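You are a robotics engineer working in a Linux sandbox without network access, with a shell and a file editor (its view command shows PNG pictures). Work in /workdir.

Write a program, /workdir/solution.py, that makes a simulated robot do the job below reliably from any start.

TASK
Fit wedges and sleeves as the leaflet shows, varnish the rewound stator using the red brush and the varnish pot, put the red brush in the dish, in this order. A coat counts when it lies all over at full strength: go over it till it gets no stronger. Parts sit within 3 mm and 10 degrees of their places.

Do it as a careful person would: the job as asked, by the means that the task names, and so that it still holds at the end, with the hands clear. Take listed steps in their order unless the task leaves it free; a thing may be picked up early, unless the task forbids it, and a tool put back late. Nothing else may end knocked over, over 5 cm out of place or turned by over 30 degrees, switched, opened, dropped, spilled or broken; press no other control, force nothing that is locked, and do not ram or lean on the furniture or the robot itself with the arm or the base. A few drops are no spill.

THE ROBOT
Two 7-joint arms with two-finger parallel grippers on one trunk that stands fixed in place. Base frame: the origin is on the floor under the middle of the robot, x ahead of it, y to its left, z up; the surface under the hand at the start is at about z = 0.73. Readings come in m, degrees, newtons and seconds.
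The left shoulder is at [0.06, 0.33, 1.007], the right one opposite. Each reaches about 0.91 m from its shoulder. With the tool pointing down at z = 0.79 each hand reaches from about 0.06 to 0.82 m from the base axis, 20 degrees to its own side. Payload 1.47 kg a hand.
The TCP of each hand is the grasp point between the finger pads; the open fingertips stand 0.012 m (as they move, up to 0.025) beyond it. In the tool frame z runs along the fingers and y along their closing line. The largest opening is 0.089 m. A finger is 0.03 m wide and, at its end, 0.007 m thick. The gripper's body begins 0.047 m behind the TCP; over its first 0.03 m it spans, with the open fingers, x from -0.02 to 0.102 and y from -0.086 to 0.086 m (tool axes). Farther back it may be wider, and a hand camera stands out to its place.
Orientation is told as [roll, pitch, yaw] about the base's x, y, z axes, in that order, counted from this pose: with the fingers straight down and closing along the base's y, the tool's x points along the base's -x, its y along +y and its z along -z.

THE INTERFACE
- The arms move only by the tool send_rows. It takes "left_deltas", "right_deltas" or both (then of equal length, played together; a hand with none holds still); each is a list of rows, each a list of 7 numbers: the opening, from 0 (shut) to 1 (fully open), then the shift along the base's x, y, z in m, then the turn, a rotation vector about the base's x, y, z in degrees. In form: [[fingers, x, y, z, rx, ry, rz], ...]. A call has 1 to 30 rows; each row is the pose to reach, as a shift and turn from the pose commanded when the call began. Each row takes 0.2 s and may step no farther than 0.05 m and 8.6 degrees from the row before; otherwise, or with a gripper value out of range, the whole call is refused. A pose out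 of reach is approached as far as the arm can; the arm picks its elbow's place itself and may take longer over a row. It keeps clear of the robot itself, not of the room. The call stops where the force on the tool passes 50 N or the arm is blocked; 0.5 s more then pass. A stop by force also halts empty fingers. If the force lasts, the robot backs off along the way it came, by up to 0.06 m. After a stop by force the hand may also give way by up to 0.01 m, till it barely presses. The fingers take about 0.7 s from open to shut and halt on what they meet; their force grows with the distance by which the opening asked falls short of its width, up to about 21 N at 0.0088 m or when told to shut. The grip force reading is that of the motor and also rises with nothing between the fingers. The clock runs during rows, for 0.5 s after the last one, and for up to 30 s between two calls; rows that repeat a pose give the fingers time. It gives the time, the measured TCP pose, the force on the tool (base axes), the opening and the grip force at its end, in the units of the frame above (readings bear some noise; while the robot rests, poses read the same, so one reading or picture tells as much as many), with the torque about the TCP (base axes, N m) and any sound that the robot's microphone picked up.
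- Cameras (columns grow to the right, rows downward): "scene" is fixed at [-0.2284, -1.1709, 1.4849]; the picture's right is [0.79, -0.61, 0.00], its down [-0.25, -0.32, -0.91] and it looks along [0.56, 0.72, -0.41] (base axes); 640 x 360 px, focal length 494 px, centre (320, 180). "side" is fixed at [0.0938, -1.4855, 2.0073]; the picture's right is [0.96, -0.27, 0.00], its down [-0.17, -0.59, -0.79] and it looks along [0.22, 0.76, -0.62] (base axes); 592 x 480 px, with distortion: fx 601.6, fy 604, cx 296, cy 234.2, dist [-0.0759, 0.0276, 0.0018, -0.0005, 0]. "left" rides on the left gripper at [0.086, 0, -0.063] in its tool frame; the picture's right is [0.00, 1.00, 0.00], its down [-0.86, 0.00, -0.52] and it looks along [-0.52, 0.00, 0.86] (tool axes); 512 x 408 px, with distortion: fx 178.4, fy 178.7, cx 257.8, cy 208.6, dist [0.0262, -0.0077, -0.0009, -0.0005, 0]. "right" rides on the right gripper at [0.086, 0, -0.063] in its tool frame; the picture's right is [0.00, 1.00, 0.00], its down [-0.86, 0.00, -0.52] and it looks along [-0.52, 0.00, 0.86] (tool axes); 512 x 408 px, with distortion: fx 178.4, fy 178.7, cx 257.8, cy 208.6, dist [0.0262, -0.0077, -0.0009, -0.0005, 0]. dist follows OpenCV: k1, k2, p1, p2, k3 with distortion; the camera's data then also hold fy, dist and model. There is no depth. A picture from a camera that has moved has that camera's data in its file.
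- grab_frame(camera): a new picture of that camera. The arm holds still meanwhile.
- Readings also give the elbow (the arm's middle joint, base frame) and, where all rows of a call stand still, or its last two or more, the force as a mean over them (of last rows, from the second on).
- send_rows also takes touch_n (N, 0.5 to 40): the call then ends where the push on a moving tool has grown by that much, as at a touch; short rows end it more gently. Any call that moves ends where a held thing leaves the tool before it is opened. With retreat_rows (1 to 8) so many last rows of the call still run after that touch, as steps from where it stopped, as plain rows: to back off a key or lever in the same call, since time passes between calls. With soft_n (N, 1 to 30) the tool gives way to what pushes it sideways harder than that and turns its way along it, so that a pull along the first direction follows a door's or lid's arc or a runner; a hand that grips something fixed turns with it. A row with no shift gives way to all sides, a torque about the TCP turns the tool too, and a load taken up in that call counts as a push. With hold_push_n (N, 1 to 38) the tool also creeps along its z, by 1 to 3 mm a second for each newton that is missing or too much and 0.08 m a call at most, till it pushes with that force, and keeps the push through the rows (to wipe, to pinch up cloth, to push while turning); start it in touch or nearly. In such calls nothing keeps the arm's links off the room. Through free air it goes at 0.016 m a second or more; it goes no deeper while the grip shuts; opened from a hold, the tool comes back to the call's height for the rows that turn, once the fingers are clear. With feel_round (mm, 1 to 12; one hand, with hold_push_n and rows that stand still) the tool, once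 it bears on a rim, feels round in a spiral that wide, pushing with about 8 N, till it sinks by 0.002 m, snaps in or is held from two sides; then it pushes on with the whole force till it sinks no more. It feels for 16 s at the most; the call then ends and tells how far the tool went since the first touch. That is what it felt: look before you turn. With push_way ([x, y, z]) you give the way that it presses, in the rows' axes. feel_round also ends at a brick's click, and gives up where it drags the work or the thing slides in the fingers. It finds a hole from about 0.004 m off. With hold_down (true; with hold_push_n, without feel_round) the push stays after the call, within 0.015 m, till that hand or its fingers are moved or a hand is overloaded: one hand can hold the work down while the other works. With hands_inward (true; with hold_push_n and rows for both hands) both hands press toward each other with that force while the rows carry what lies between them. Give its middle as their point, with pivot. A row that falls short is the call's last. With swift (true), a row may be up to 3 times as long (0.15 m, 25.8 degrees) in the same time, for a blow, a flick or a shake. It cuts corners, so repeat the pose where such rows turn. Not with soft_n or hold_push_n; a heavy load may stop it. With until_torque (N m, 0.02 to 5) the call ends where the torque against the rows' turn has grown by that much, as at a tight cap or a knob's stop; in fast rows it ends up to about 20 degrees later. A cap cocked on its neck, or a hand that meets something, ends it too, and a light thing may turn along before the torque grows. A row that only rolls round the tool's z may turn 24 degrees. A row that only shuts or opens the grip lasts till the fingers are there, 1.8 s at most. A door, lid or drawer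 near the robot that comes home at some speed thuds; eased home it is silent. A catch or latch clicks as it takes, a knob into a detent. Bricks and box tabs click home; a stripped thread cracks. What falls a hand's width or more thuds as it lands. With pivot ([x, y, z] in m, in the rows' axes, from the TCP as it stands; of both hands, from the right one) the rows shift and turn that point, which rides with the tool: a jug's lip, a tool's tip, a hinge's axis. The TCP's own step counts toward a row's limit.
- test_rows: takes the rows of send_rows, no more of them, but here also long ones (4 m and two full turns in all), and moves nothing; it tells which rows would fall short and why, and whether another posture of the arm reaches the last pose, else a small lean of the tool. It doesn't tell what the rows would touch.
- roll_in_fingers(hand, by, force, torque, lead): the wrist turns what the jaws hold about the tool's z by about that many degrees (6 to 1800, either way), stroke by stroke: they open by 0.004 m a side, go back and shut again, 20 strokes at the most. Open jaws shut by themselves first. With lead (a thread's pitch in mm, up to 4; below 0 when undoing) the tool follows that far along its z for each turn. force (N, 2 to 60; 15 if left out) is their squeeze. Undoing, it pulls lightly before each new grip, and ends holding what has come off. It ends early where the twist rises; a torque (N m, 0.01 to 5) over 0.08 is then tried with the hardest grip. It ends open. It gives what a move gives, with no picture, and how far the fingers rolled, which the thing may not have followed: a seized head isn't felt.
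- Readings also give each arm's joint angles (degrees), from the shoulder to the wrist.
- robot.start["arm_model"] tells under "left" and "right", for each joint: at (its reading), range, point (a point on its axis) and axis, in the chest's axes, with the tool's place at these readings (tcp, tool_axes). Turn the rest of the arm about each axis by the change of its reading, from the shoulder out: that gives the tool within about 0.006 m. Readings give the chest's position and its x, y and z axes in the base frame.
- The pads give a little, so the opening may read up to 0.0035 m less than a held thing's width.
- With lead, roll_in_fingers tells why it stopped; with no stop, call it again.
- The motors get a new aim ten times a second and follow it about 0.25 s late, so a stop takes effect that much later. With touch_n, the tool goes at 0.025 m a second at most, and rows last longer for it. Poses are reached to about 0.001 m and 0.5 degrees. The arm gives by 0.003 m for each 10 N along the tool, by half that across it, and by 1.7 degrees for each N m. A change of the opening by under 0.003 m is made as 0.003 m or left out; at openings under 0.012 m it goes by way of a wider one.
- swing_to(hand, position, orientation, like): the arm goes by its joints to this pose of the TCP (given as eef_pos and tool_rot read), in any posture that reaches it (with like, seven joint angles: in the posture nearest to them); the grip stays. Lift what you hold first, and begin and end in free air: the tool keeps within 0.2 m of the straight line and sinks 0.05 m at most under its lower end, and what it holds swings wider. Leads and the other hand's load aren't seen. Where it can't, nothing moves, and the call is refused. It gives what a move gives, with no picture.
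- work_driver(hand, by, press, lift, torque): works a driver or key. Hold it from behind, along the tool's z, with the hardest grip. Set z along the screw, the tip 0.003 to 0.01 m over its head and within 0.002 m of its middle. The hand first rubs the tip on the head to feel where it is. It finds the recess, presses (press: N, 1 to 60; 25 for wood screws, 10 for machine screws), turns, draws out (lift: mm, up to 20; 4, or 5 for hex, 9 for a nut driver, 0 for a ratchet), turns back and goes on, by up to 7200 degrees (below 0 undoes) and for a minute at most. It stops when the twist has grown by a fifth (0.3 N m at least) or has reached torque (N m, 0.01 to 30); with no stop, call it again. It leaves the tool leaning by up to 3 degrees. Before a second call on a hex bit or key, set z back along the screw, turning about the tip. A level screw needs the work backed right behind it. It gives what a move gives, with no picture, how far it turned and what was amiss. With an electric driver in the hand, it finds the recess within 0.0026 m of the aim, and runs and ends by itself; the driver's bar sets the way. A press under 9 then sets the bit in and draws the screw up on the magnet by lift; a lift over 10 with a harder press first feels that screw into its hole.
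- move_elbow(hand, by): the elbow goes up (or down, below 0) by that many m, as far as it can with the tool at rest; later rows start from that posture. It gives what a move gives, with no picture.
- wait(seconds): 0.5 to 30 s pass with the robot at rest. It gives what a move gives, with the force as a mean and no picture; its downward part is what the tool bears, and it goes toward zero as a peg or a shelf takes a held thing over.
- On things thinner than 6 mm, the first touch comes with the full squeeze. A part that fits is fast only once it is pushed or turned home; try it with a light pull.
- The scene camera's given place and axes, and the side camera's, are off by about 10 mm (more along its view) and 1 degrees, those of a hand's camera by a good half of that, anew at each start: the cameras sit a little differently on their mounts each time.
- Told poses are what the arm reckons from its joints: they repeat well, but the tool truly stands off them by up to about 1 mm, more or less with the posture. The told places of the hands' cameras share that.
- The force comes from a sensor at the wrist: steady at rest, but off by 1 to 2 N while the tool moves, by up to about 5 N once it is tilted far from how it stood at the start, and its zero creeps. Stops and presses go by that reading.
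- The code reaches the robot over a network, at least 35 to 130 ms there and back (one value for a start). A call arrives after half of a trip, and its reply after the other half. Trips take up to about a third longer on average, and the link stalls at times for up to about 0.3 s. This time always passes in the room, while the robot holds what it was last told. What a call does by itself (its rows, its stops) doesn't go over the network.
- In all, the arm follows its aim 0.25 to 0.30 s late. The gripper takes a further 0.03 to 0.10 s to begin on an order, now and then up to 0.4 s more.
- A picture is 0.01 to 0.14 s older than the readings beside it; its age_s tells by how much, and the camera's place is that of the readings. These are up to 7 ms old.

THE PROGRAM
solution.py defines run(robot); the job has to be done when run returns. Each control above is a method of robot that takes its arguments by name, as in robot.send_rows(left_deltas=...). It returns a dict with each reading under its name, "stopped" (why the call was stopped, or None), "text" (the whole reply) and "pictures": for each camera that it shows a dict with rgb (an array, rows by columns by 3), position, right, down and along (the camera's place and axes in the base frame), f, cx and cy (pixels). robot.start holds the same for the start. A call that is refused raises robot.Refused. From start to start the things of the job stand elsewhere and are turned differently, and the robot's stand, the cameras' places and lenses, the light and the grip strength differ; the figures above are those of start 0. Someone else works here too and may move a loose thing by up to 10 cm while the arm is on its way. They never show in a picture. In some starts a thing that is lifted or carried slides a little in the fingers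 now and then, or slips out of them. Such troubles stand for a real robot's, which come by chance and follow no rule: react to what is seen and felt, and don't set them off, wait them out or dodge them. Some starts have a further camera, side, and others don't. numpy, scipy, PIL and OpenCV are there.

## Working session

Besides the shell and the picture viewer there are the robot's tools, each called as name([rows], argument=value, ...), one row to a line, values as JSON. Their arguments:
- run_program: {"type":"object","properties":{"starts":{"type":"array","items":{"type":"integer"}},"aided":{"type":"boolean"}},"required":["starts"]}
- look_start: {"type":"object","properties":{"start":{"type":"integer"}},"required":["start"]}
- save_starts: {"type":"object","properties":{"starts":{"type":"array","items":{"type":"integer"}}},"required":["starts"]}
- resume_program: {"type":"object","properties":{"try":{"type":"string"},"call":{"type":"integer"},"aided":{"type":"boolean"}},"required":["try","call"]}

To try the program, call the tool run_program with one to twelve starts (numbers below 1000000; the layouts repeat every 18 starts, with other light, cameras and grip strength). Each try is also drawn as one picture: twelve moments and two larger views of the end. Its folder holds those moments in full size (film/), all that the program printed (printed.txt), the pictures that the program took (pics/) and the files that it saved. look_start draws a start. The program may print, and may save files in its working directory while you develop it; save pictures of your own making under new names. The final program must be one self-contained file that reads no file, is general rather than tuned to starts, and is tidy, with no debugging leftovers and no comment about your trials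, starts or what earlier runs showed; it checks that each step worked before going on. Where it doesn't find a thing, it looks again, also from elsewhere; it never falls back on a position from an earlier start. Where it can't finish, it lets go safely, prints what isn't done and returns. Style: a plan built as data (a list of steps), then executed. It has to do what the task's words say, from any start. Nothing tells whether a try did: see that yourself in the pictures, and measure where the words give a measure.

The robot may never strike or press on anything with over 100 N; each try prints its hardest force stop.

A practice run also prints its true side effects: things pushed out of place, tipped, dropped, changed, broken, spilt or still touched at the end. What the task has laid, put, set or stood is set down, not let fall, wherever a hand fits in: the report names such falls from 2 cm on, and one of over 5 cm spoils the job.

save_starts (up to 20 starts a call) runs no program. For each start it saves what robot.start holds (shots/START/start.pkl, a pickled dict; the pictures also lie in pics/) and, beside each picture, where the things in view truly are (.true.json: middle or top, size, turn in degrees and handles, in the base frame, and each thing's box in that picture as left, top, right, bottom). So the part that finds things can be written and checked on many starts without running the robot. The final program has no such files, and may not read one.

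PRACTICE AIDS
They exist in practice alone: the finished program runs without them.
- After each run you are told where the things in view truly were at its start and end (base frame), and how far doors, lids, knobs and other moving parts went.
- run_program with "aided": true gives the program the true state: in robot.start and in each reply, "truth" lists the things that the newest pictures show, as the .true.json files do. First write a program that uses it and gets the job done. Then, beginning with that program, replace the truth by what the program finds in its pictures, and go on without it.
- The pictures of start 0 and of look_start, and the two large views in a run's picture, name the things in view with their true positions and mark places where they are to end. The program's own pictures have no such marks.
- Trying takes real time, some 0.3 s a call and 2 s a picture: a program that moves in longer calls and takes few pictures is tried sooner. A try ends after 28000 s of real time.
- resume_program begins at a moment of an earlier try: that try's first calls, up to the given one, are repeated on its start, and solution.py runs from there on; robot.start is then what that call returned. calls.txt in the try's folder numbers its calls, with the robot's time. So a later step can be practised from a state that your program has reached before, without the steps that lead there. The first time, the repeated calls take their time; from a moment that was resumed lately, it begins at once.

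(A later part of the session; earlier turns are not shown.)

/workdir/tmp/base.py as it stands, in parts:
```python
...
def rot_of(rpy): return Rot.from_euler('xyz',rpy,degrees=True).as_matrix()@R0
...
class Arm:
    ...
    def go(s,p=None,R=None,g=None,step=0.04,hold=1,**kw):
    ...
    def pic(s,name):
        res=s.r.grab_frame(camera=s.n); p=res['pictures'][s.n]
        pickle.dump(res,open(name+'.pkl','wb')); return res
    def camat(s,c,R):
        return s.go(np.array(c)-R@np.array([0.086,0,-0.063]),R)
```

```bash
cd /workdir; ls -R runs/002_start0; cat runs/002_start0/calls.txt; cd runs/002_start0; python3 -c "
import cv2,glob
for i,f in enumerate(sorted(glob.glob('pics/*.png'))):
    im=cv2.imread(f); print(f,im.shape)
    cv2.imwrite(f'/workdir/tmp/a{i}.png',cv2.resize(im[::-1,::-1],None,fx=3,fy=3,interpolation=cv2.INTER_CUBIC))
"
```

```text
runs/002_start0:
a0.pkl
a1.pkl
a2.pkl
a3.pkl
a4.pkl
a5.pkl
a6.pkl
calls.txt
film
film.png
pics
printed.txt
solution.py

runs/002_start0/film:
00_0s.png
01_0s.png
02_5s.png
03_5s.png
04_5s.png
05_11s.png
06_11s.png
07_16s.png
08_16s.png
09_16s.png
10_21s.png
11_21s.png

runs/002_start0/pics:
000_left.json
000_left.png
000_right.json
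000_right.png
000_scene.json
000_scene.png
000_side.json
000_side.png
004_right.json
004_right.png
006_right.json
006_right.png
008_right.json
008_right.png
011_right.json
011_right.png
013_right.json
013_right.png
017_left.json
017_left.png
019_left.json
019_left.png
1 2.1 s send_rows
2 5.3 s send_rows
3 5.4 s grab_frame
4 7.0 s send_rows
5 7.0 s grab_frame
6 9.2 s send_rows
7 9.3 s grab_frame
8 10.5 s send_rows
9 10.6 s grab_frame
10 12.4 s send_rows
11 12.5 s grab_frame
12 15.7 s send_rows
13 18.9 s send_rows
14 19.0 s grab_frame
15 20.6 s send_rows
16 20.7 s grab_frame
pics/000_left.png (408, 512, 3)
pics/000_right.png (408, 512, 3)
pics/000_scene.png (360, 640, 3)
pics/000_side.png (480, 592, 3)
pics/004_right.png (408, 512, 3)
pics/006_right.png (408, 512, 3)
pics/008_right.png (408, 512, 3)
pics/011_right.png (408, 512, 3)
pics/013_right.png (408, 512, 3)
pics/017_left.png (408, 512, 3)
pics/019_left.png (408, 512, 3)
```

View /workdir/tmp/a5.png

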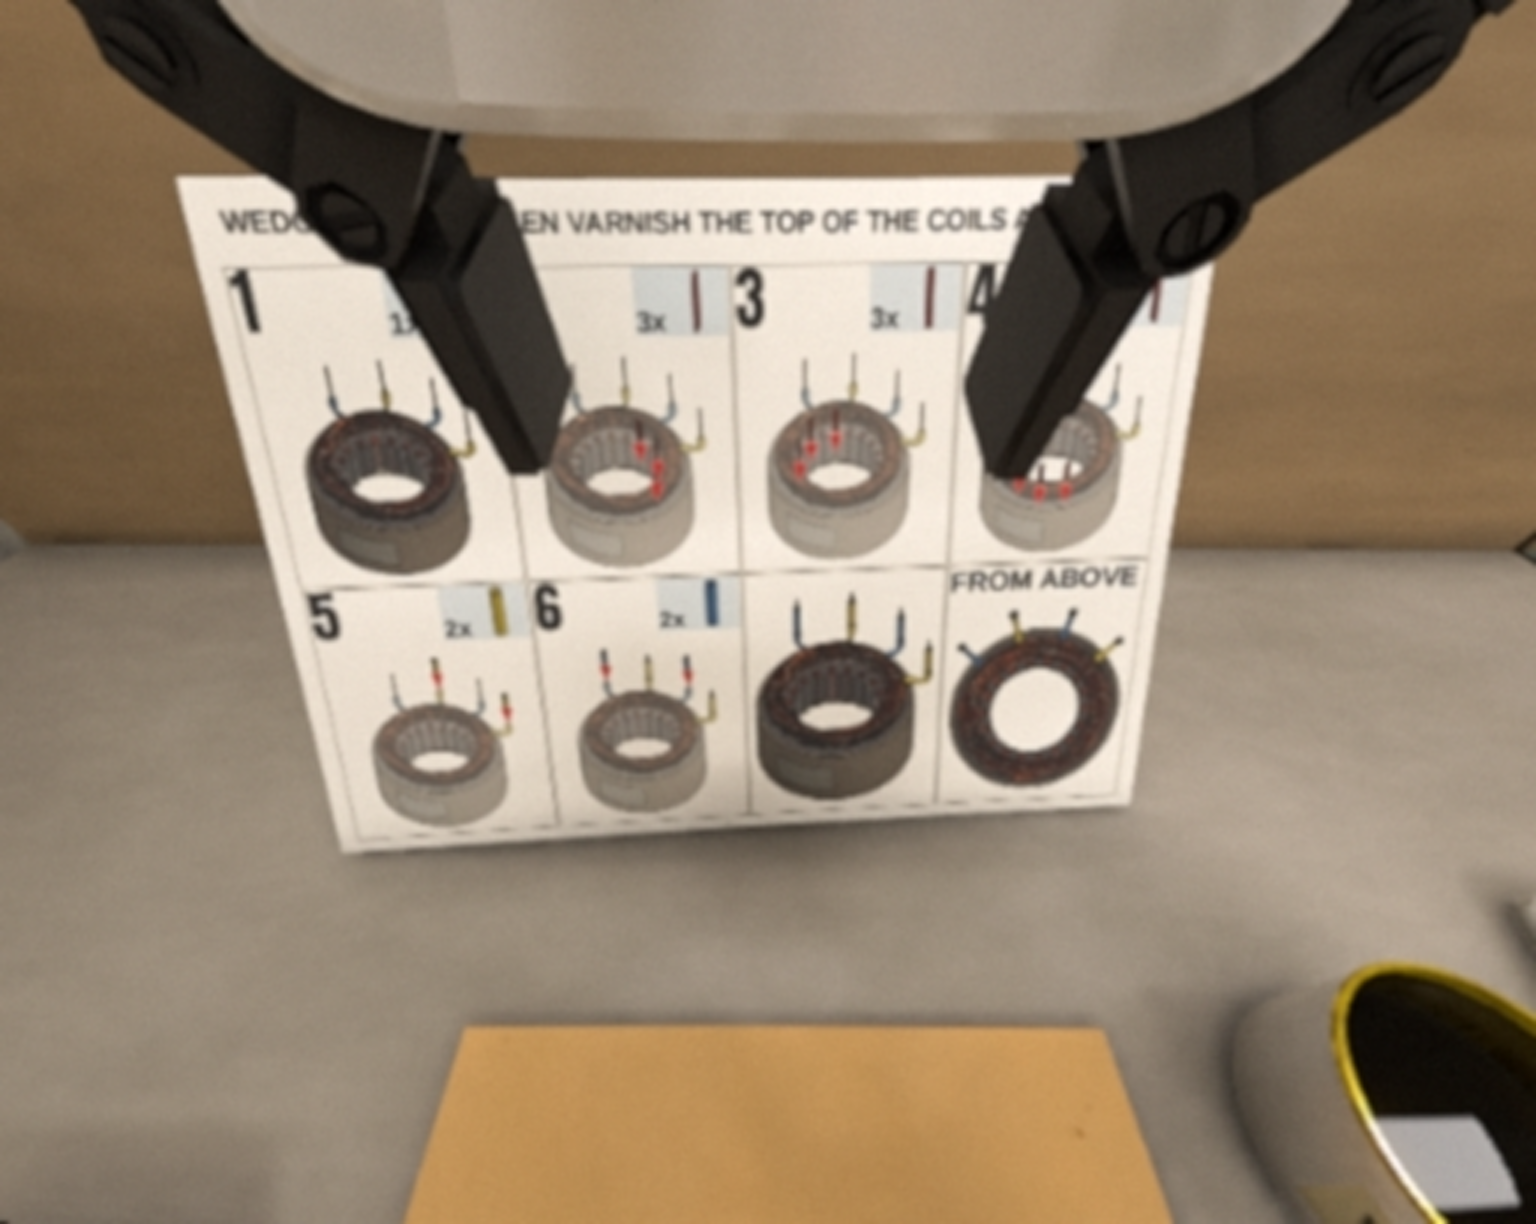

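View /workdir/tmp/a7.png

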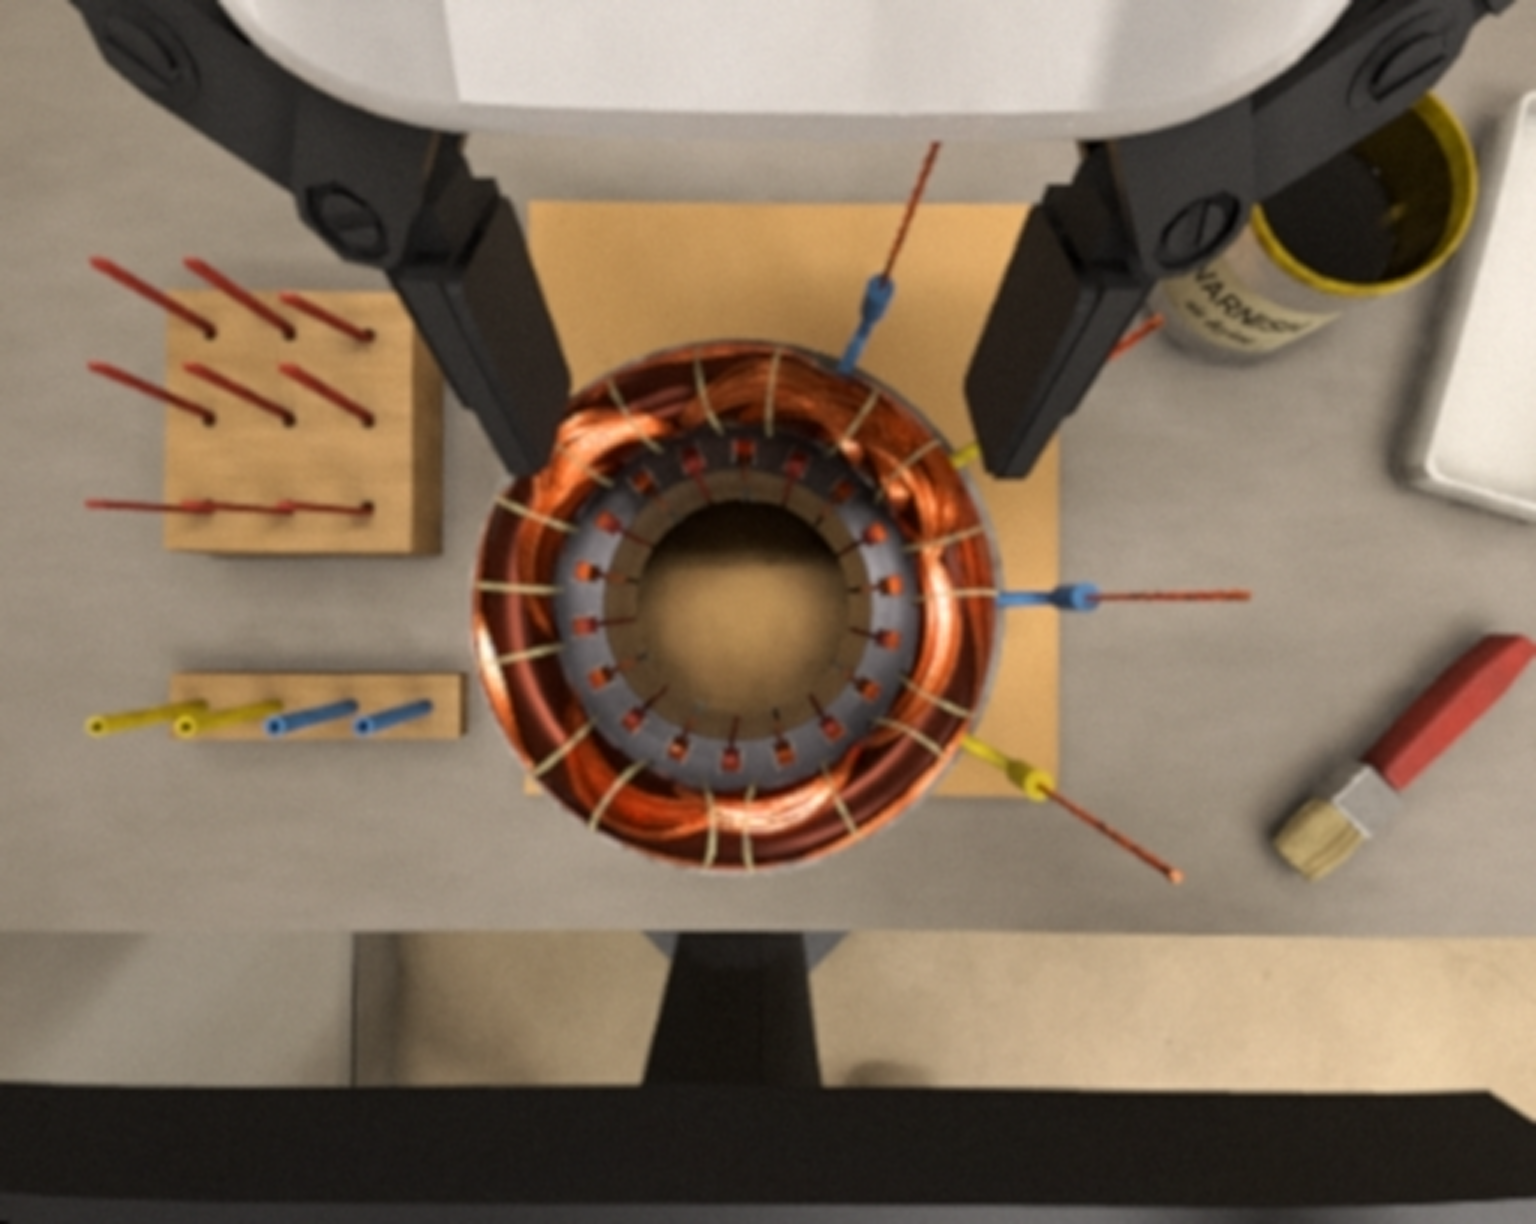

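```bash
cd /workdir; cat tmp/base.py > solution.py; cat >> solution.py <<'E'
def run(robot):
    L=Arm(robot,'left'); Rr=Arm(robot,'right')
    Rr.go([0.3,-0.4,1.2])
    L.go(g=0)
    L.go([0.6,0.0,1.15])
    # leaflet
    for k,(c,p) in enumerate([([0.66,0.04,1.0],-15),([0.66,-0.09,1.0],-15),([0.66,-0.09,0.92],-15),([0.66,0.04,0.92],-15)]):
        L.camat(c,rot_of([0,p,0])); L.pic('b%d'%k)
    L.go([0.6,0.0,1.1])
    C=np.array([0.457,-0.015])
    L.go([*C,1.0],rot_of([0,0,0]))
    L.go([*C,0.9]); L.pic('c0')
    L.go([*C,0.86],touch_n=3); L.pic('c1')
    L.go([C[0]+0.02,C[1],0.87]); L.pic('c2')
    L.go([C[0]+0.07,C[1],0.88]); L.pic('c3')
    L.go([C[0]+0.07,C[1],0.95]); 
    L.go([C[0]+0.07,C[1],0.9],rot_of([0,20,0])); L.pic('c4')
    L.go([C[0]+0.07,C[1],0.98],rot_of([0,0,0])); 
    L.go([0.55,0.195,0.98]); L.go([0.55,0.195,0.83]); L.pic('d0')
    L.go([0.42,0.21,0.83]); L.pic('d1')
    L.go([0.42,0.21,0.98]);
    L.go([0.5,0.2,0.98],rot_of([0,0,-90])); L.go([0.535,0.18,0.83]); L.pic('d2')
E
```

```text
(no output)
```

run_program(starts=[0])

```text
start 0: the program ran to its end; ended at 41 s after 34 calls; force stops 0; side effects: none; picture: runs/003_start0/film.png
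truly, at the start (base frame, m): slot wedge middle [0.538, 0.231, 0.768], turned 0.0 degrees; slot wedge middle [0.538, 0.195, 0.768], turned 0.0 degrees; slot wedge middle [0.578, 0.231, 0.768], turned 0.0 degrees; yellow sleeve middle [0.4, 0.249, 0.761], turned -90.0 degrees; blue sleeve middle [0.4, 0.177, 0.761], turned -90.0 degrees; yellow sleeve middle [0.4, 0.213, 0.761], turned -90.0 degrees; blue sleeve middle [0.4, 0.141, 0.761], turned -90.0 degrees; red brush middle [0.381, -0.341, 0.737], turned 135.0 degrees; rewound stator middle [0.454, -0.025, 0.812], turned -162.0 degrees; varnish pot middle [0.621, -0.261, 0.761], turned -121.0 degrees; dish top [0.6, -0.409, 0.734], turned -106.0 degrees
truly, at the end (base frame, m): slot wedge middle [0.492, 0.231, 0.768], turned 0.0 degrees; slot wedge middle [0.492, 0.195, 0.768], turned 0.0 degrees; slot wedge middle [0.492, 0.159, 0.768], turned 0.0 degrees; slot wedge middle [0.538, 0.231, 0.768], turned 0.0 degrees; slot wedge middle [0.538, 0.195, 0.768], turned 0.0 degrees; slot wedge middle [0.538, 0.159, 0.768], turned 0.0 degrees; slot wedge middle [0.578, 0.231, 0.768], turned 0.0 degrees; slot wedge middle [0.578, 0.195, 0.768], turned 0.0 degrees; slot wedge middle [0.572, 0.159, 0.768], turned 0.0 degrees; yellow sleeve middle [0.4, 0.249, 0.761], turned -90.0 degrees; blue sleeve middle [0.4, 0.177, 0.761], turned -90.0 degrees; yellow sleeve middle [0.4, 0.213, 0.761], turned -90.0 degrees; blue sleeve middle [0.4, 0.141, 0.761], turned -90.0 degrees; red brush middle [0.381, -0.341, 0.737], turned 135.0 degrees; rewound stator middle [0.454, -0.025, 0.812], turned -162.0 degrees; varnish pot middle [0.621, -0.261, 0.761], turned -121.0 degrees
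```

```bash
cd /workdir/runs/003_start0; python3 -c "
import cv2,pickle,numpy as np
def im(n): return pickle.load(open(n+'.pkl','rb'))['pictures']['left']['rgb'][::-1,::-1,::-1]
cv2.imwrite('/workdir/tmp/v.png',cv2.resize(np.vstack([np.hstack([im('b0'),im('b1')]),np.hstack([im('b3'),im('b2')])]),None,fx=1.5,fy=1.5,interpolation=cv2.INTER_CUBIC))
cv2.imwrite('/workdir/tmp/v2.png',cv2.resize(np.vstack([np.hstack([im('c1'),im('c3')]),np.hstack([im('d0'),im('d2')])]),None,fx=1.5,fy=1.5,interpolation=cv2.INTER_CUBIC))
"
```

```text
(no output)
```

View /workdir/tmp/v.png

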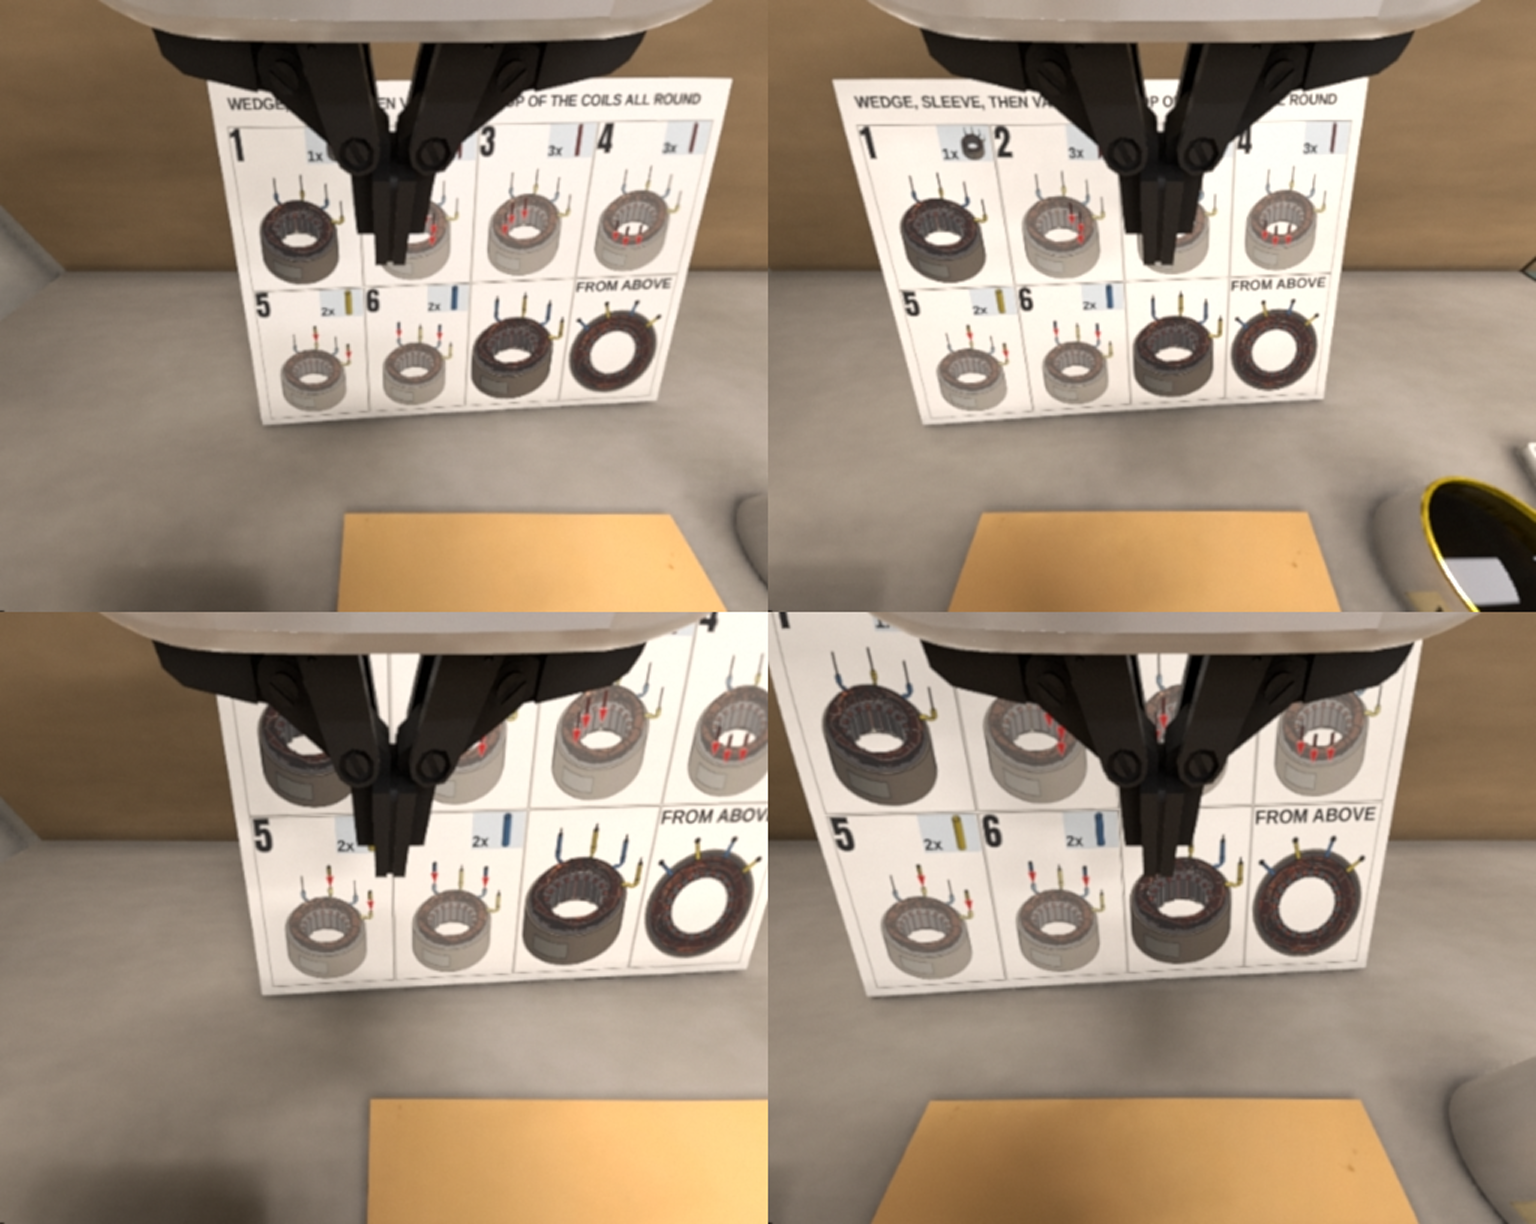

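View /workdir/tmp/v2.png

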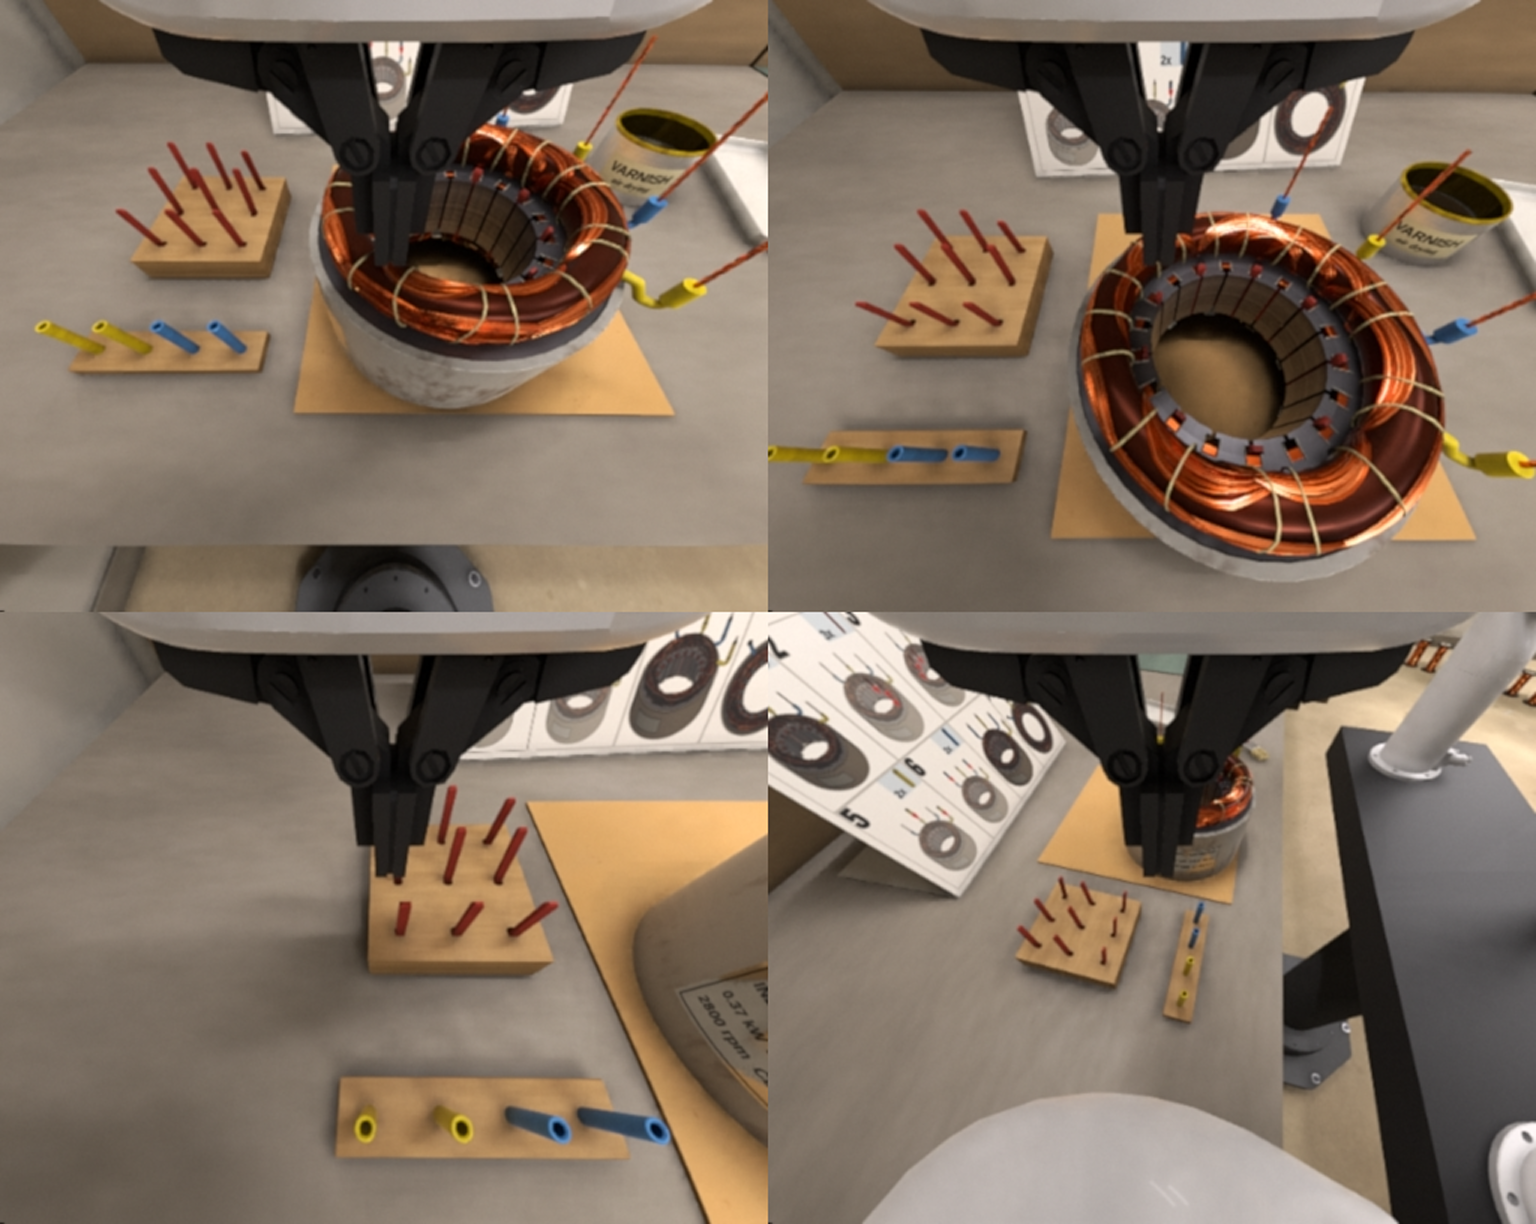

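```bash
cd /workdir/runs/003_start0; python3 -c "
import cv2,pickle,numpy as np
def im(n): return pickle.load(open(n+'.pkl','rb'))['pictures']['left']['rgb'][::-1,::-1,::-1]
def z(a,x,y,w,h,k): return cv2.resize((255*(a[y:y+h,x:x+w]/255.)**0.7).astype('uint8'),None,fx=k,fy=k,interpolation=cv2.INTER_LANCZOS4)
cv2.imwrite('/workdir/tmp/v.png',np.hstack([z(im('c3'),235,160,170,170,5),z(im('c4'),220,60,170,170,5)]))
print(pickle.load(open('d2.pkl','rb')).keys())
for n in ['c0','c1','c2','c3','c4','d2']:
    p=pickle.load(open(n+'.pkl','rb'))['pictures']['left']; print(n,{k:v for k,v in p.items() if k in ('position','along','right')})
"
```

```text
dict_keys(['stopped', 'text', 'taken', 'pictures'])
c0 {'position': array([0.3203, 0.0286, 0.9803]), 'right': array([-0.0029,  1.    , -0.0024]), 'along': array([ 5.272e-01, -5.000e-04, -8.497e-01])}
c1 {'position': array([0.3198, 0.0288, 0.9405]), 'right': array([-0.0028,  1.    , -0.0026]), 'along': array([ 5.271e-01, -7.000e-04, -8.498e-01])}
c2 {'position': array([0.3406, 0.0292, 0.9506]), 'right': array([-0.0029,  1.    , -0.0027]), 'along': array([ 5.270e-01, -8.000e-04, -8.499e-01])}
c3 {'position': array([0.3904, 0.029 , 0.9607]), 'right': array([-0.0027,  1.    , -0.003 ]), 'along': array([ 0.5244, -0.0011, -0.8514])}
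c4 {'position': array([0.4169, 0.0293, 1.0067]), 'right': array([-0.0037,  1.    , -0.0073]), 'along': array([ 0.2018, -0.0064, -0.9794])}
d2 {'position': array([0.4157, 0.3278, 1.0504]), 'right': array([ 0.9662,  0.2574, -0.013 ]), 'along': array([ 0.124 , -0.5089, -0.8519])}
```

View /workdir/tmp/v.png

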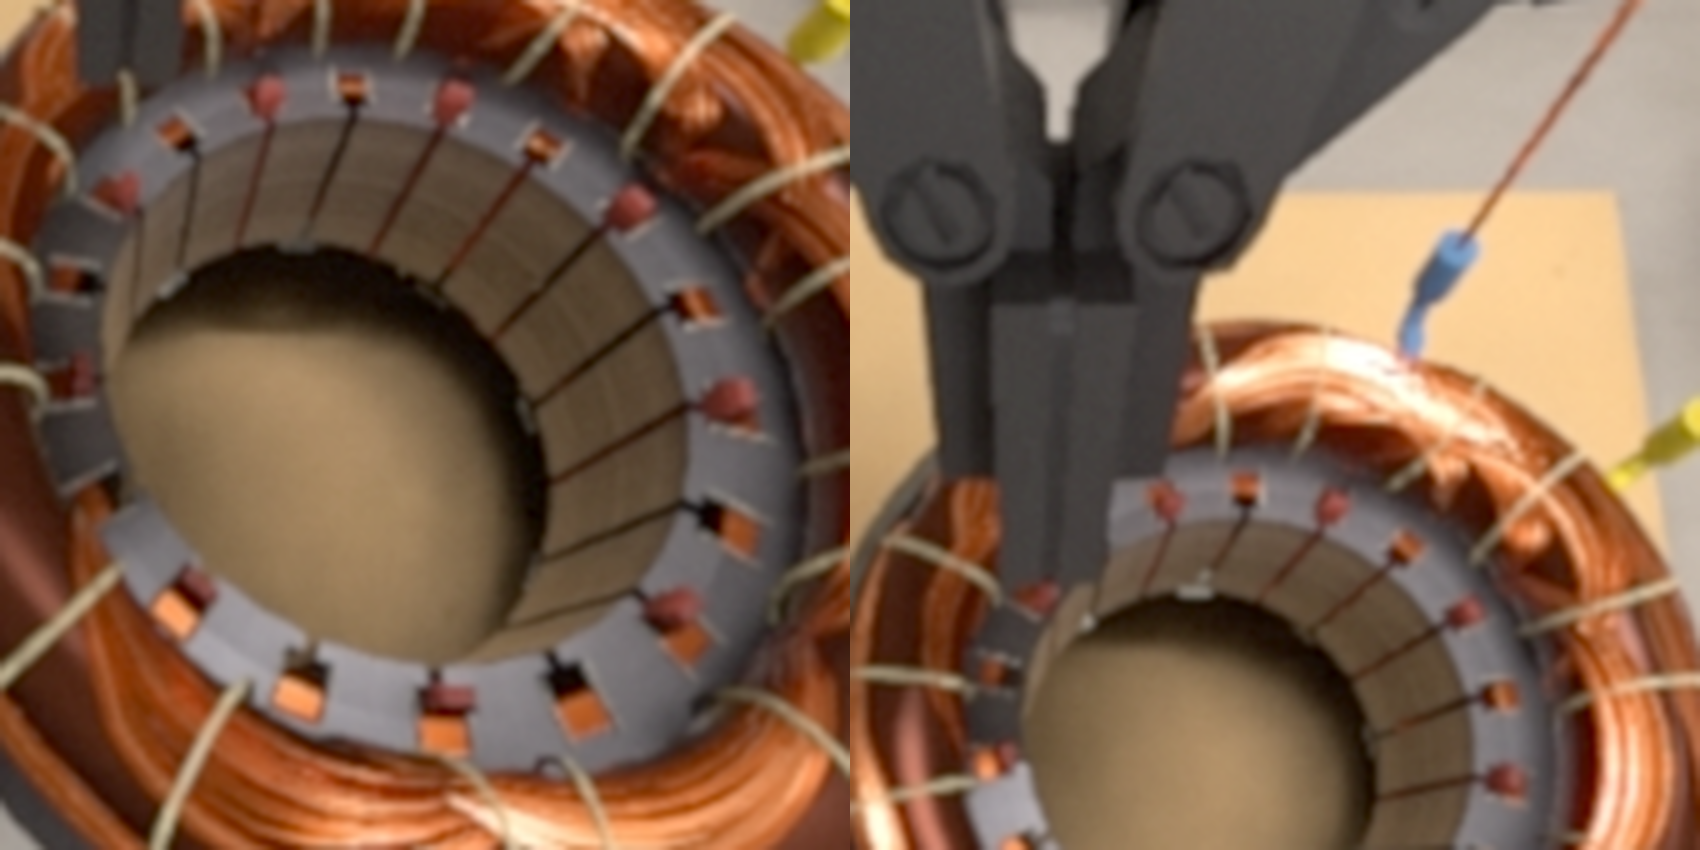

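```bash
cd /workdir; python3 -c "
import pickle,json,numpy as np
for s in range(18):
    d=pickle.load(open(f'shots/{s}/start.pkl','rb'))
    m=d['arm_model']
    st=[t for c in ['left','right','scene'] for t in json.load(open(f'shots/{s}/pics/000_{c}.true.json'))['things'] if 'stator' in t['name']][0]
    po=[t for c in ['left','right','scene'] for t in json.load(open(f'shots/{s}/pics/000_{c}.true.json'))['things'] if 'pot' in t['name']][0]
    sl=np.array(m['left']['point'][0][:2]); sr=np.array(m['right']['point'][0][:2]); c=np.array(st['centre'][:2])
    p=d['pictures']
    print(s,d['chest position'],m['left']['point'][0],'dL %.3f dR %.3f pot %.3f'%(np.linalg.norm(c-sl),np.linalg.norm(c-sr),np.linalg.norm(po['centre'][:2]-sr)),d['left_eef_pos'],d['left_tool_rot'],d['left_joint angles'][6],[(k,p[k]['f'],p[k]['rgb'].shape[:2],'dist' in p[k]) for k in ('left','right')], 'side' in p)
"

```

```text
0 [0.0002, -0.0001, 1.007] [0.06, 0.33, 0.0] dL 0.530 dR 0.498 pot 0.565 [0.2906, 0.1345, 1.2708] [0.0, 0.0, 0.0] -137.8 [('left', 178.4, (408, 512), True), ('right', 178.4, (408, 512), True)] True
1 [0.0, -0.0002, 1.007] [0.06, 0.33, 0.0] dL 0.595 dR 0.570 pot 0.778 [0.358, 0.159, 1.2475] [0.0, 0.0, 0.0] -144.5 [('left', 178.4, (408, 512), True), ('right', 178.4, (408, 512), True)] True
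2 [-0.0001, -0.0001, 1.0069] [0.06, 0.33, 0.0] dL 0.616 dR 0.758 pot 0.804 [0.2967, 0.2562, 1.2441] [0.0, 0.0, 0.0] -140.6 [('left', 178.4, (408, 512), True), ('right', 178.4, (408, 512), True)] True
3 [0.0001, -0.0, 1.0068] [0.06, 0.33, 0.0] dL 0.617 dR 0.781 pot 0.646 [0.2946, 0.2585, 1.2338] [0.1, 0.0, 0.1] -139.7 [('left', 178.4, (408, 512), True), ('right', 178.4, (408, 512), True)] True
4 [0.0001, -0.0, 1.0071] [0.06, 0.33, 0.0] dL 0.458 dR 0.571 pot 0.617 [0.3401, 0.1947, 1.1943] [0.0, 0.0, 0.0] -138.5 [('left', 178.4, (408, 512), True), ('right', 178.4, (408, 512), True)] True
5 [-0.0002, -0.0, 1.0069] [0.06, 0.33, 0.0] dL 0.661 dR 0.625 pot 0.354 [0.3642, 0.144, 1.2588] [0.0, -0.1, 0.1] -146.0 [('left', 178.4, (408, 512), True), ('right', 178.4, (408, 512), True)] True
6 [-0.0, -0.0, 1.0071] [0.06, 0.33, 0.0] dL 0.584 dR 0.592 pot 0.551 [0.2775, 0.1606, 1.2843] [0.0, 0.0, 0.1] -138.7 [('left', 178.4, (408, 512), True), ('right', 178.4, (408, 512), True)] True
7 [-0.0, -0.0, 1.0069] [0.06, 0.33, 0.0] dL 0.530 dR 0.617 pot 0.671 [0.2526, 0.1974, 1.2469] [0.0, 0.0, 0.0] -135.6 [('left', 178.4, (408, 512), True), ('right', 178.4, (408, 512), True)] True
8 [-0.0001, 0.0001, 1.007] [0.06, 0.33, 0.0] dL 0.581 dR 0.587 pot 0.735 [0.3497, 0.1757, 1.2184] [0.0, 0.0, 0.0] -135.5 [('left', 178.4, (408, 512), True), ('right', 178.4, (408, 512), True)] True
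9 [0.0001, -0.0001, 1.007] [0.06, 0.33, 0.0] dL 0.691 dR 0.641 pot 0.543 [0.36, 0.154, 1.2027] [0.0, 0.0, 0.1] -142.1 [('left', 178.4, (408, 512), True), ('right', 178.4, (408, 512), True)] True
10 [0.0002, -0.0001, 1.007] [0.06, 0.33, 0.0] dL 0.652 dR 0.580 pot 0.530 [0.3653, 0.1394, 1.2082] [0.1, -0.1, -0.2] -139.9 [('left', 178.4, (408, 512), True), ('right', 178.4, (408, 512), True)] True
11 [-0.0001, -0.0001, 1.0071] [0.06, 0.33, 0.0] dL 0.739 dR 0.746 pot 0.579 [0.3652, 0.1419, 1.2428] [0.0, 0.0, 0.0] -145.3 [('left', 178.4, (408, 512), True), ('right', 178.4, (408, 512), True)] True
12 [-0.0001, 0.0, 1.0069] [0.06, 0.33, 0.0] dL 0.535 dR 0.498 pot 0.582 [0.3574, 0.162, 1.2205] [0.0, -0.2, 0.0] -140.9 [('left', 178.4, (408, 512), True), ('right', 178.4, (408, 512), True)] True
13 [-0.0001, 0.0002, 1.0069] [0.06, 0.33, 0.0] dL 0.575 dR 0.568 pot 0.584 [0.3415, 0.1929, 1.1992] [0.0, 0.0, 0.2] -134.6 [('left', 178.4, (408, 512), True), ('right', 178.4, (408, 512), True)] True
14 [0.0001, -0.0, 1.0069] [0.06, 0.33, 0.0] dL 0.662 dR 0.590 pot 0.526 [0.3583, 0.1586, 1.2379] [0.0, 0.0, 0.0] -142.1 [('left', 178.4, (408, 512), True), ('right', 178.4, (408, 512), True)] True
15 [-0.0001, 0.0003, 1.0071] [0.06, 0.33, 0.0] dL 0.591 dR 0.562 pot 0.648 [0.2921, 0.133, 1.2753] [-0.1, -0.1, 0.0] -138.2 [('left', 178.4, (408, 512), True), ('right', 178.4, (408, 512), True)] True
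16 [0.0, -0.0, 1.007] [0.06, 0.33, 0.0] dL 0.696 dR 0.589 pot 0.653 [0.3826, 0.0835, 1.2002] [-0.1, 0.0, 0.0] -143.2 [('left', 178.4, (408, 512), True), ('right', 178.4, (408, 512), True)] True
17 [-0.0001, -0.0, 1.007] [0.06, 0.33, 0.0] dL 0.688 dR 0.684 pot 0.651 [0.3515, 0.1716, 1.2353] [0.1, 0.0, 0.0] -144.0 [('left', 178.4, (408, 512), True), ('right', 178.4, (408, 512), True)] True
```

```bash
cd /workdir
cat > tmp/base.py <<'E'
import numpy as np, cv2, time, pickle
from scipy.spatial.transform import Rotation as Rot
R0=np.diag([-1.,1.,-1.])
def rot_of(rpy): return Rot.from_euler('xyz',rpy,degrees=True).as_matrix()@R0
def rpy_of(R): return Rot.from_matrix(R@R0.T).as_euler('xyz',degrees=True)
def yp(yaw,pitch=0): return rot_of([0,pitch,yaw])
class Arm:
    def __init__(s,robot,name):
        s.r=robot; s.n=name; s.take(robot.start); s.g=min(1,s.gap/0.0887); s.k=0
    def take(s,r):
        s.p=np.array(r[s.n+'_eef_pos']); s.R=rot_of(r[s.n+'_tool_rot']); s.gap=r[s.n+'_finger_gap']; s.f=np.array(r[s.n+'_force']); s.q=r[s.n+'_joint angles']; s.last=r; return r
    def rows(s,p,R,g,step=0.04,ang=7.5):
        d=np.array(p)-s.p; rv=Rot.from_matrix(R@s.R.T).as_rotvec(degrees=True)
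        n=int(max(1,np.ceil(np.linalg.norm(d)/step),np.ceil(np.linalg.norm(rv)/ang)))
        return [[float(g),*map(float,d*k/n),*map(float,rv*k/n)] for k in range(1,n+1)]
    def go(s,p=None,R=None,g=None,step=0.04,hold=1,**kw):
        p=s.p if p is None else np.array(p,float); R=s.R if R is None else R; g=s.g if g is None else g
        for _ in range(8):
            rows=s.rows(p,R,g,step); done=len(rows)<=30-hold; part=rows+[rows[-1]]*hold if done else rows[:30-hold]
            res=s.take(s.r.send_rows(**{s.n+'_deltas':part},**kw)); s.g=g
            if res['stopped']: print('stopped',res['stopped']); return res
            if done: break
        s.err=np.round((s.p-p)*1000,1),np.round(Rot.from_matrix(s.R@R.T).as_rotvec(degrees=True),2)
        return res
    def fine(s,p,R,n=2):
        for _ in range(n): s.go(p,R)
    def pic(s,name):
        res=s.r.grab_frame(camera=s.n); p=dict(res['pictures'][s.n]); p.update(tp=s.p,tR=s.R,q=s.q,gap=s.gap,hand=s.n)
        pickle.dump(p,open(name+'.pkl','wb')); return p
    def camat(s,c,R):
        return s.go(np.array(c)-R@np.array([0.086,0,-0.063]),R)
E
cat tmp/base.py > solution.py; cat >> solution.py <<'E'
def run(robot):
    L=Arm(robot,'left'); Rr=Arm(robot,'right')
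    Rr.go([0.3,-0.45,1.2])
    L.go(g=0)
    C=np.array([0.452,-0.012])
    L.go([*C,1.0],yp(0))
    for yaw in range(0,330,40):
        u=np.array([np.cos(np.radians(yaw)),np.sin(np.radians(yaw))])
        L.go([*(C+0.048*u),0.93],yp(yaw)); print(yaw,L.err,L.q,L.f); L.go([*(C+0.048*u),0.93],yp(yaw)); print('  ',L.err); L.pic('h%d'%yaw)
        L.go([*(C+0.048*u),0.89],yp(yaw)); print('  ',L.err); L.pic('l%d'%yaw)
        if yaw%80==0:
            L.go([*(C+0.048*u),0.95],yp(yaw)); L.go([*(C+0.06*u),0.95],yp(yaw,25)); L.pic('t%d'%yaw);  L.go([*(C+0.048*u),0.95],yp(yaw))
        L.go([*(C+0.048*u),0.93],yp(yaw))
    print(L.last['text'])
E
```

```text
(no output)
```

run_program(starts=[0], aided=true)

```text
start 0: the program ran to its end; ended at 78 s after 77 calls; force stops 0; side effects: none; picture: runs/004_start0/film.png
truly, at the start (base frame, m): slot wedge middle [0.538, 0.231, 0.768], turned 0.0 degrees; slot wedge middle [0.538, 0.195, 0.768], turned 0.0 degrees; slot wedge middle [0.578, 0.231, 0.768], turned 0.0 degrees; yellow sleeve middle [0.4, 0.249, 0.761], turned -90.0 degrees; blue sleeve middle [0.4, 0.177, 0.761], turned -90.0 degrees; yellow sleeve middle [0.4, 0.213, 0.761], turned -90.0 degrees; blue sleeve middle [0.4, 0.141, 0.761], turned -90.0 degrees; red brush middle [0.381, -0.341, 0.737], turned 135.0 degrees; rewound stator middle [0.454, -0.025, 0.812], turned -162.0 degrees; varnish pot middle [0.621, -0.261, 0.761], turned -121.0 degrees; dish top [0.6, -0.409, 0.734], turned -106.0 degrees
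truly, at the end (base frame, m): slot wedge middle [0.492, 0.231, 0.768], turned 0.0 degrees; slot wedge middle [0.492, 0.195, 0.768], turned 0.0 degrees; slot wedge middle [0.492, 0.159, 0.768], turned 0.0 degrees; slot wedge middle [0.538, 0.231, 0.768], turned 0.0 degrees; slot wedge middle [0.538, 0.195, 0.768], turned 0.0 degrees; slot wedge middle [0.538, 0.159, 0.768], turned 0.0 degrees; slot wedge middle [0.578, 0.231, 0.768], turned 0.0 degrees; slot wedge middle [0.578, 0.195, 0.768], turned 0.0 degrees; slot wedge middle [0.572, 0.159, 0.768], turned 0.0 degrees; yellow sleeve middle [0.4, 0.249, 0.761], turned -90.0 degrees; blue sleeve middle [0.4, 0.177, 0.761], turned -90.0 degrees; yellow sleeve middle [0.4, 0.213, 0.761], turned -90.0 degrees; blue sleeve middle [0.4, 0.141, 0.761], turned -90.0 degrees; red brush middle [0.381, -0.341, 0.737], turned 135.0 degrees; rewound stator middle [0.454, -0.025, 0.812], turned -162.0 degrees; varnish pot middle [0.621, -0.261, 0.761], turned -121.0 degrees
 0.1 ]))
   (array([ 0.1,  0.6, -0.3]), array([ 0.13, -0.15,  0.  ]))
80 (array([ 0.2,  0.1, -0.3]), array([0.03, 0.2 , 0.  ])) [50.3, 7.6, -14.6, 114.3, 2.3, 58.5, -65.4] [0.2 0.3 0.1]
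   (array([ 0.6,  0.1, -0.3]), array([ 0.03,  0.2 , -0.1 ]))
   (array([-0.6, -0.2,  0.6]), array([-0.1 ,  0.02, -0.  ]))
120 (array([-0.1, -0.4,  0.5]), array([-0.22, -0.01,  0.2 ])) [50.2, 3.2, -11.2, 119.6, 0.9, 57.2, -21.3] [0.  0.4 0.2]
   (array([-0.2, -0.3, -0.7]), array([-0.22, -0.01,  0.1 ]))
   (array([0.1, 1. , 0.4]), array([-0.22, -0.01,  0.1 ]))
160 (array([-0.7,  0.5,  0.2]), array([ 0.15, -0.16,  0.1 ])) [51.8, 3.3, -8.7, 119.4, 0.3, 57.4, 23.1] [-0.1  0.5  0.1]
   (array([ 0.3,  0.1, -1. ]), array([-0.25,  0.2 ,  0.1 ]))
   (array([-0.1, -0.9,  0.4]), array([ 0.12, -0.26,  0.  ]))
200 (array([-0.2, -0.8, -0.3]), array([-0.18, -0.38,  0.1 ])) [52.6, 7.4, -6.9, 114.5, 0.9, 57.8, 65.5] [-0.1  0.3  0.2]
   (array([ 0.3,  0.7, -0.1]), array([0.09, 0.03, 0.1 ]))
   (array([0.1, 0. , 0.2]), array([0.09, 0.03, 0.1 ]))
240 (array([ 0.3,  0.2, -0.8]), array([-0.19, -0.12, -0.2 ])) [57.6, 13.8, -12.4, 106.5, 3.4, 59.9, 103.5] [-0.2  0.3  0.2]
   (array([-0.2, -0.9,  0.3]), array([ 0.15,  0.26, -0.3 ]))
   (array([-0.1,  0.4,  0.1]), array([-0.05, -0.09,  0.5 ]))
280 (array([-0. , -1. , -0.5]), array([ 0. ,  0. , -0.1])) [57.4, 19.3, -15.1, 99.0, 5.6, 62.4, 140.4] [-0.2  0.4  0.3]
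   (array([0.1, 0.5, 0.5]), array([ 0. ,  0. , -0.2]))
   (array([-0.2,  0.1, -0.5]), array([-0.08, -0.12,  0.3 ]))
320 (array([-0.2, -0.2, -0.2]), array([0.06, 0.08, 0.  ])) [60.4, 22.0, -22.8, 96.2, 9.3, 63.7, 174.9] [-0.1  0.4  0.2]
   (array([-0.2, -0.2, -0.2]), array([0.06, 0.08, 0.  ]))
   (array([ 0.4,  1.1, -0.2]), array([-0.06, -0.08, -0.1 ]))
time_s: 77.7
left_eef_pos: [0.4885, -0.0423, 0.9288]
left_tool_rot: [0.4, 0.1, -39.9]
left_force: [-0.1, 0.5, 0.3]
left_ft_torque: [-0.08, -0.03, 0.01]
left_finger_gap: 0.0
left_grip_force: 17.6
left_joint angles: [67.6, 23.4, -31.4, 96.4, 12.9, 64.0, 172.7]
left_elbow: [0.1451, 0.1951, 1.2579]
right_eef_pos: [0.3, -0.4499, 1.1999]
right_tool_rot: [0.1, 0.2, 0.3]
right_force: [0.0, 0.1, 0.1]
right_ft_torque: [0.0, 0.0, -0.01]
right_finger_gap: 0.0887
right_grip_force: 0.1
right_joint angles: [58.0, -54.4, -33.2, 104.2, -31.1, 121.2, -160.5]
right_elbow: [-0.0282, -0.5261, 1.2131]
left joints allow a turn about the tool's z of: [360.0, -30.0]
chest position: [0.0002, -0.0001, 1.007]
chest axes: [[1.0, 0.0, 0.0], [0.0, 1.0, 0.0], [0.0, 0.0, 1.0]]
```

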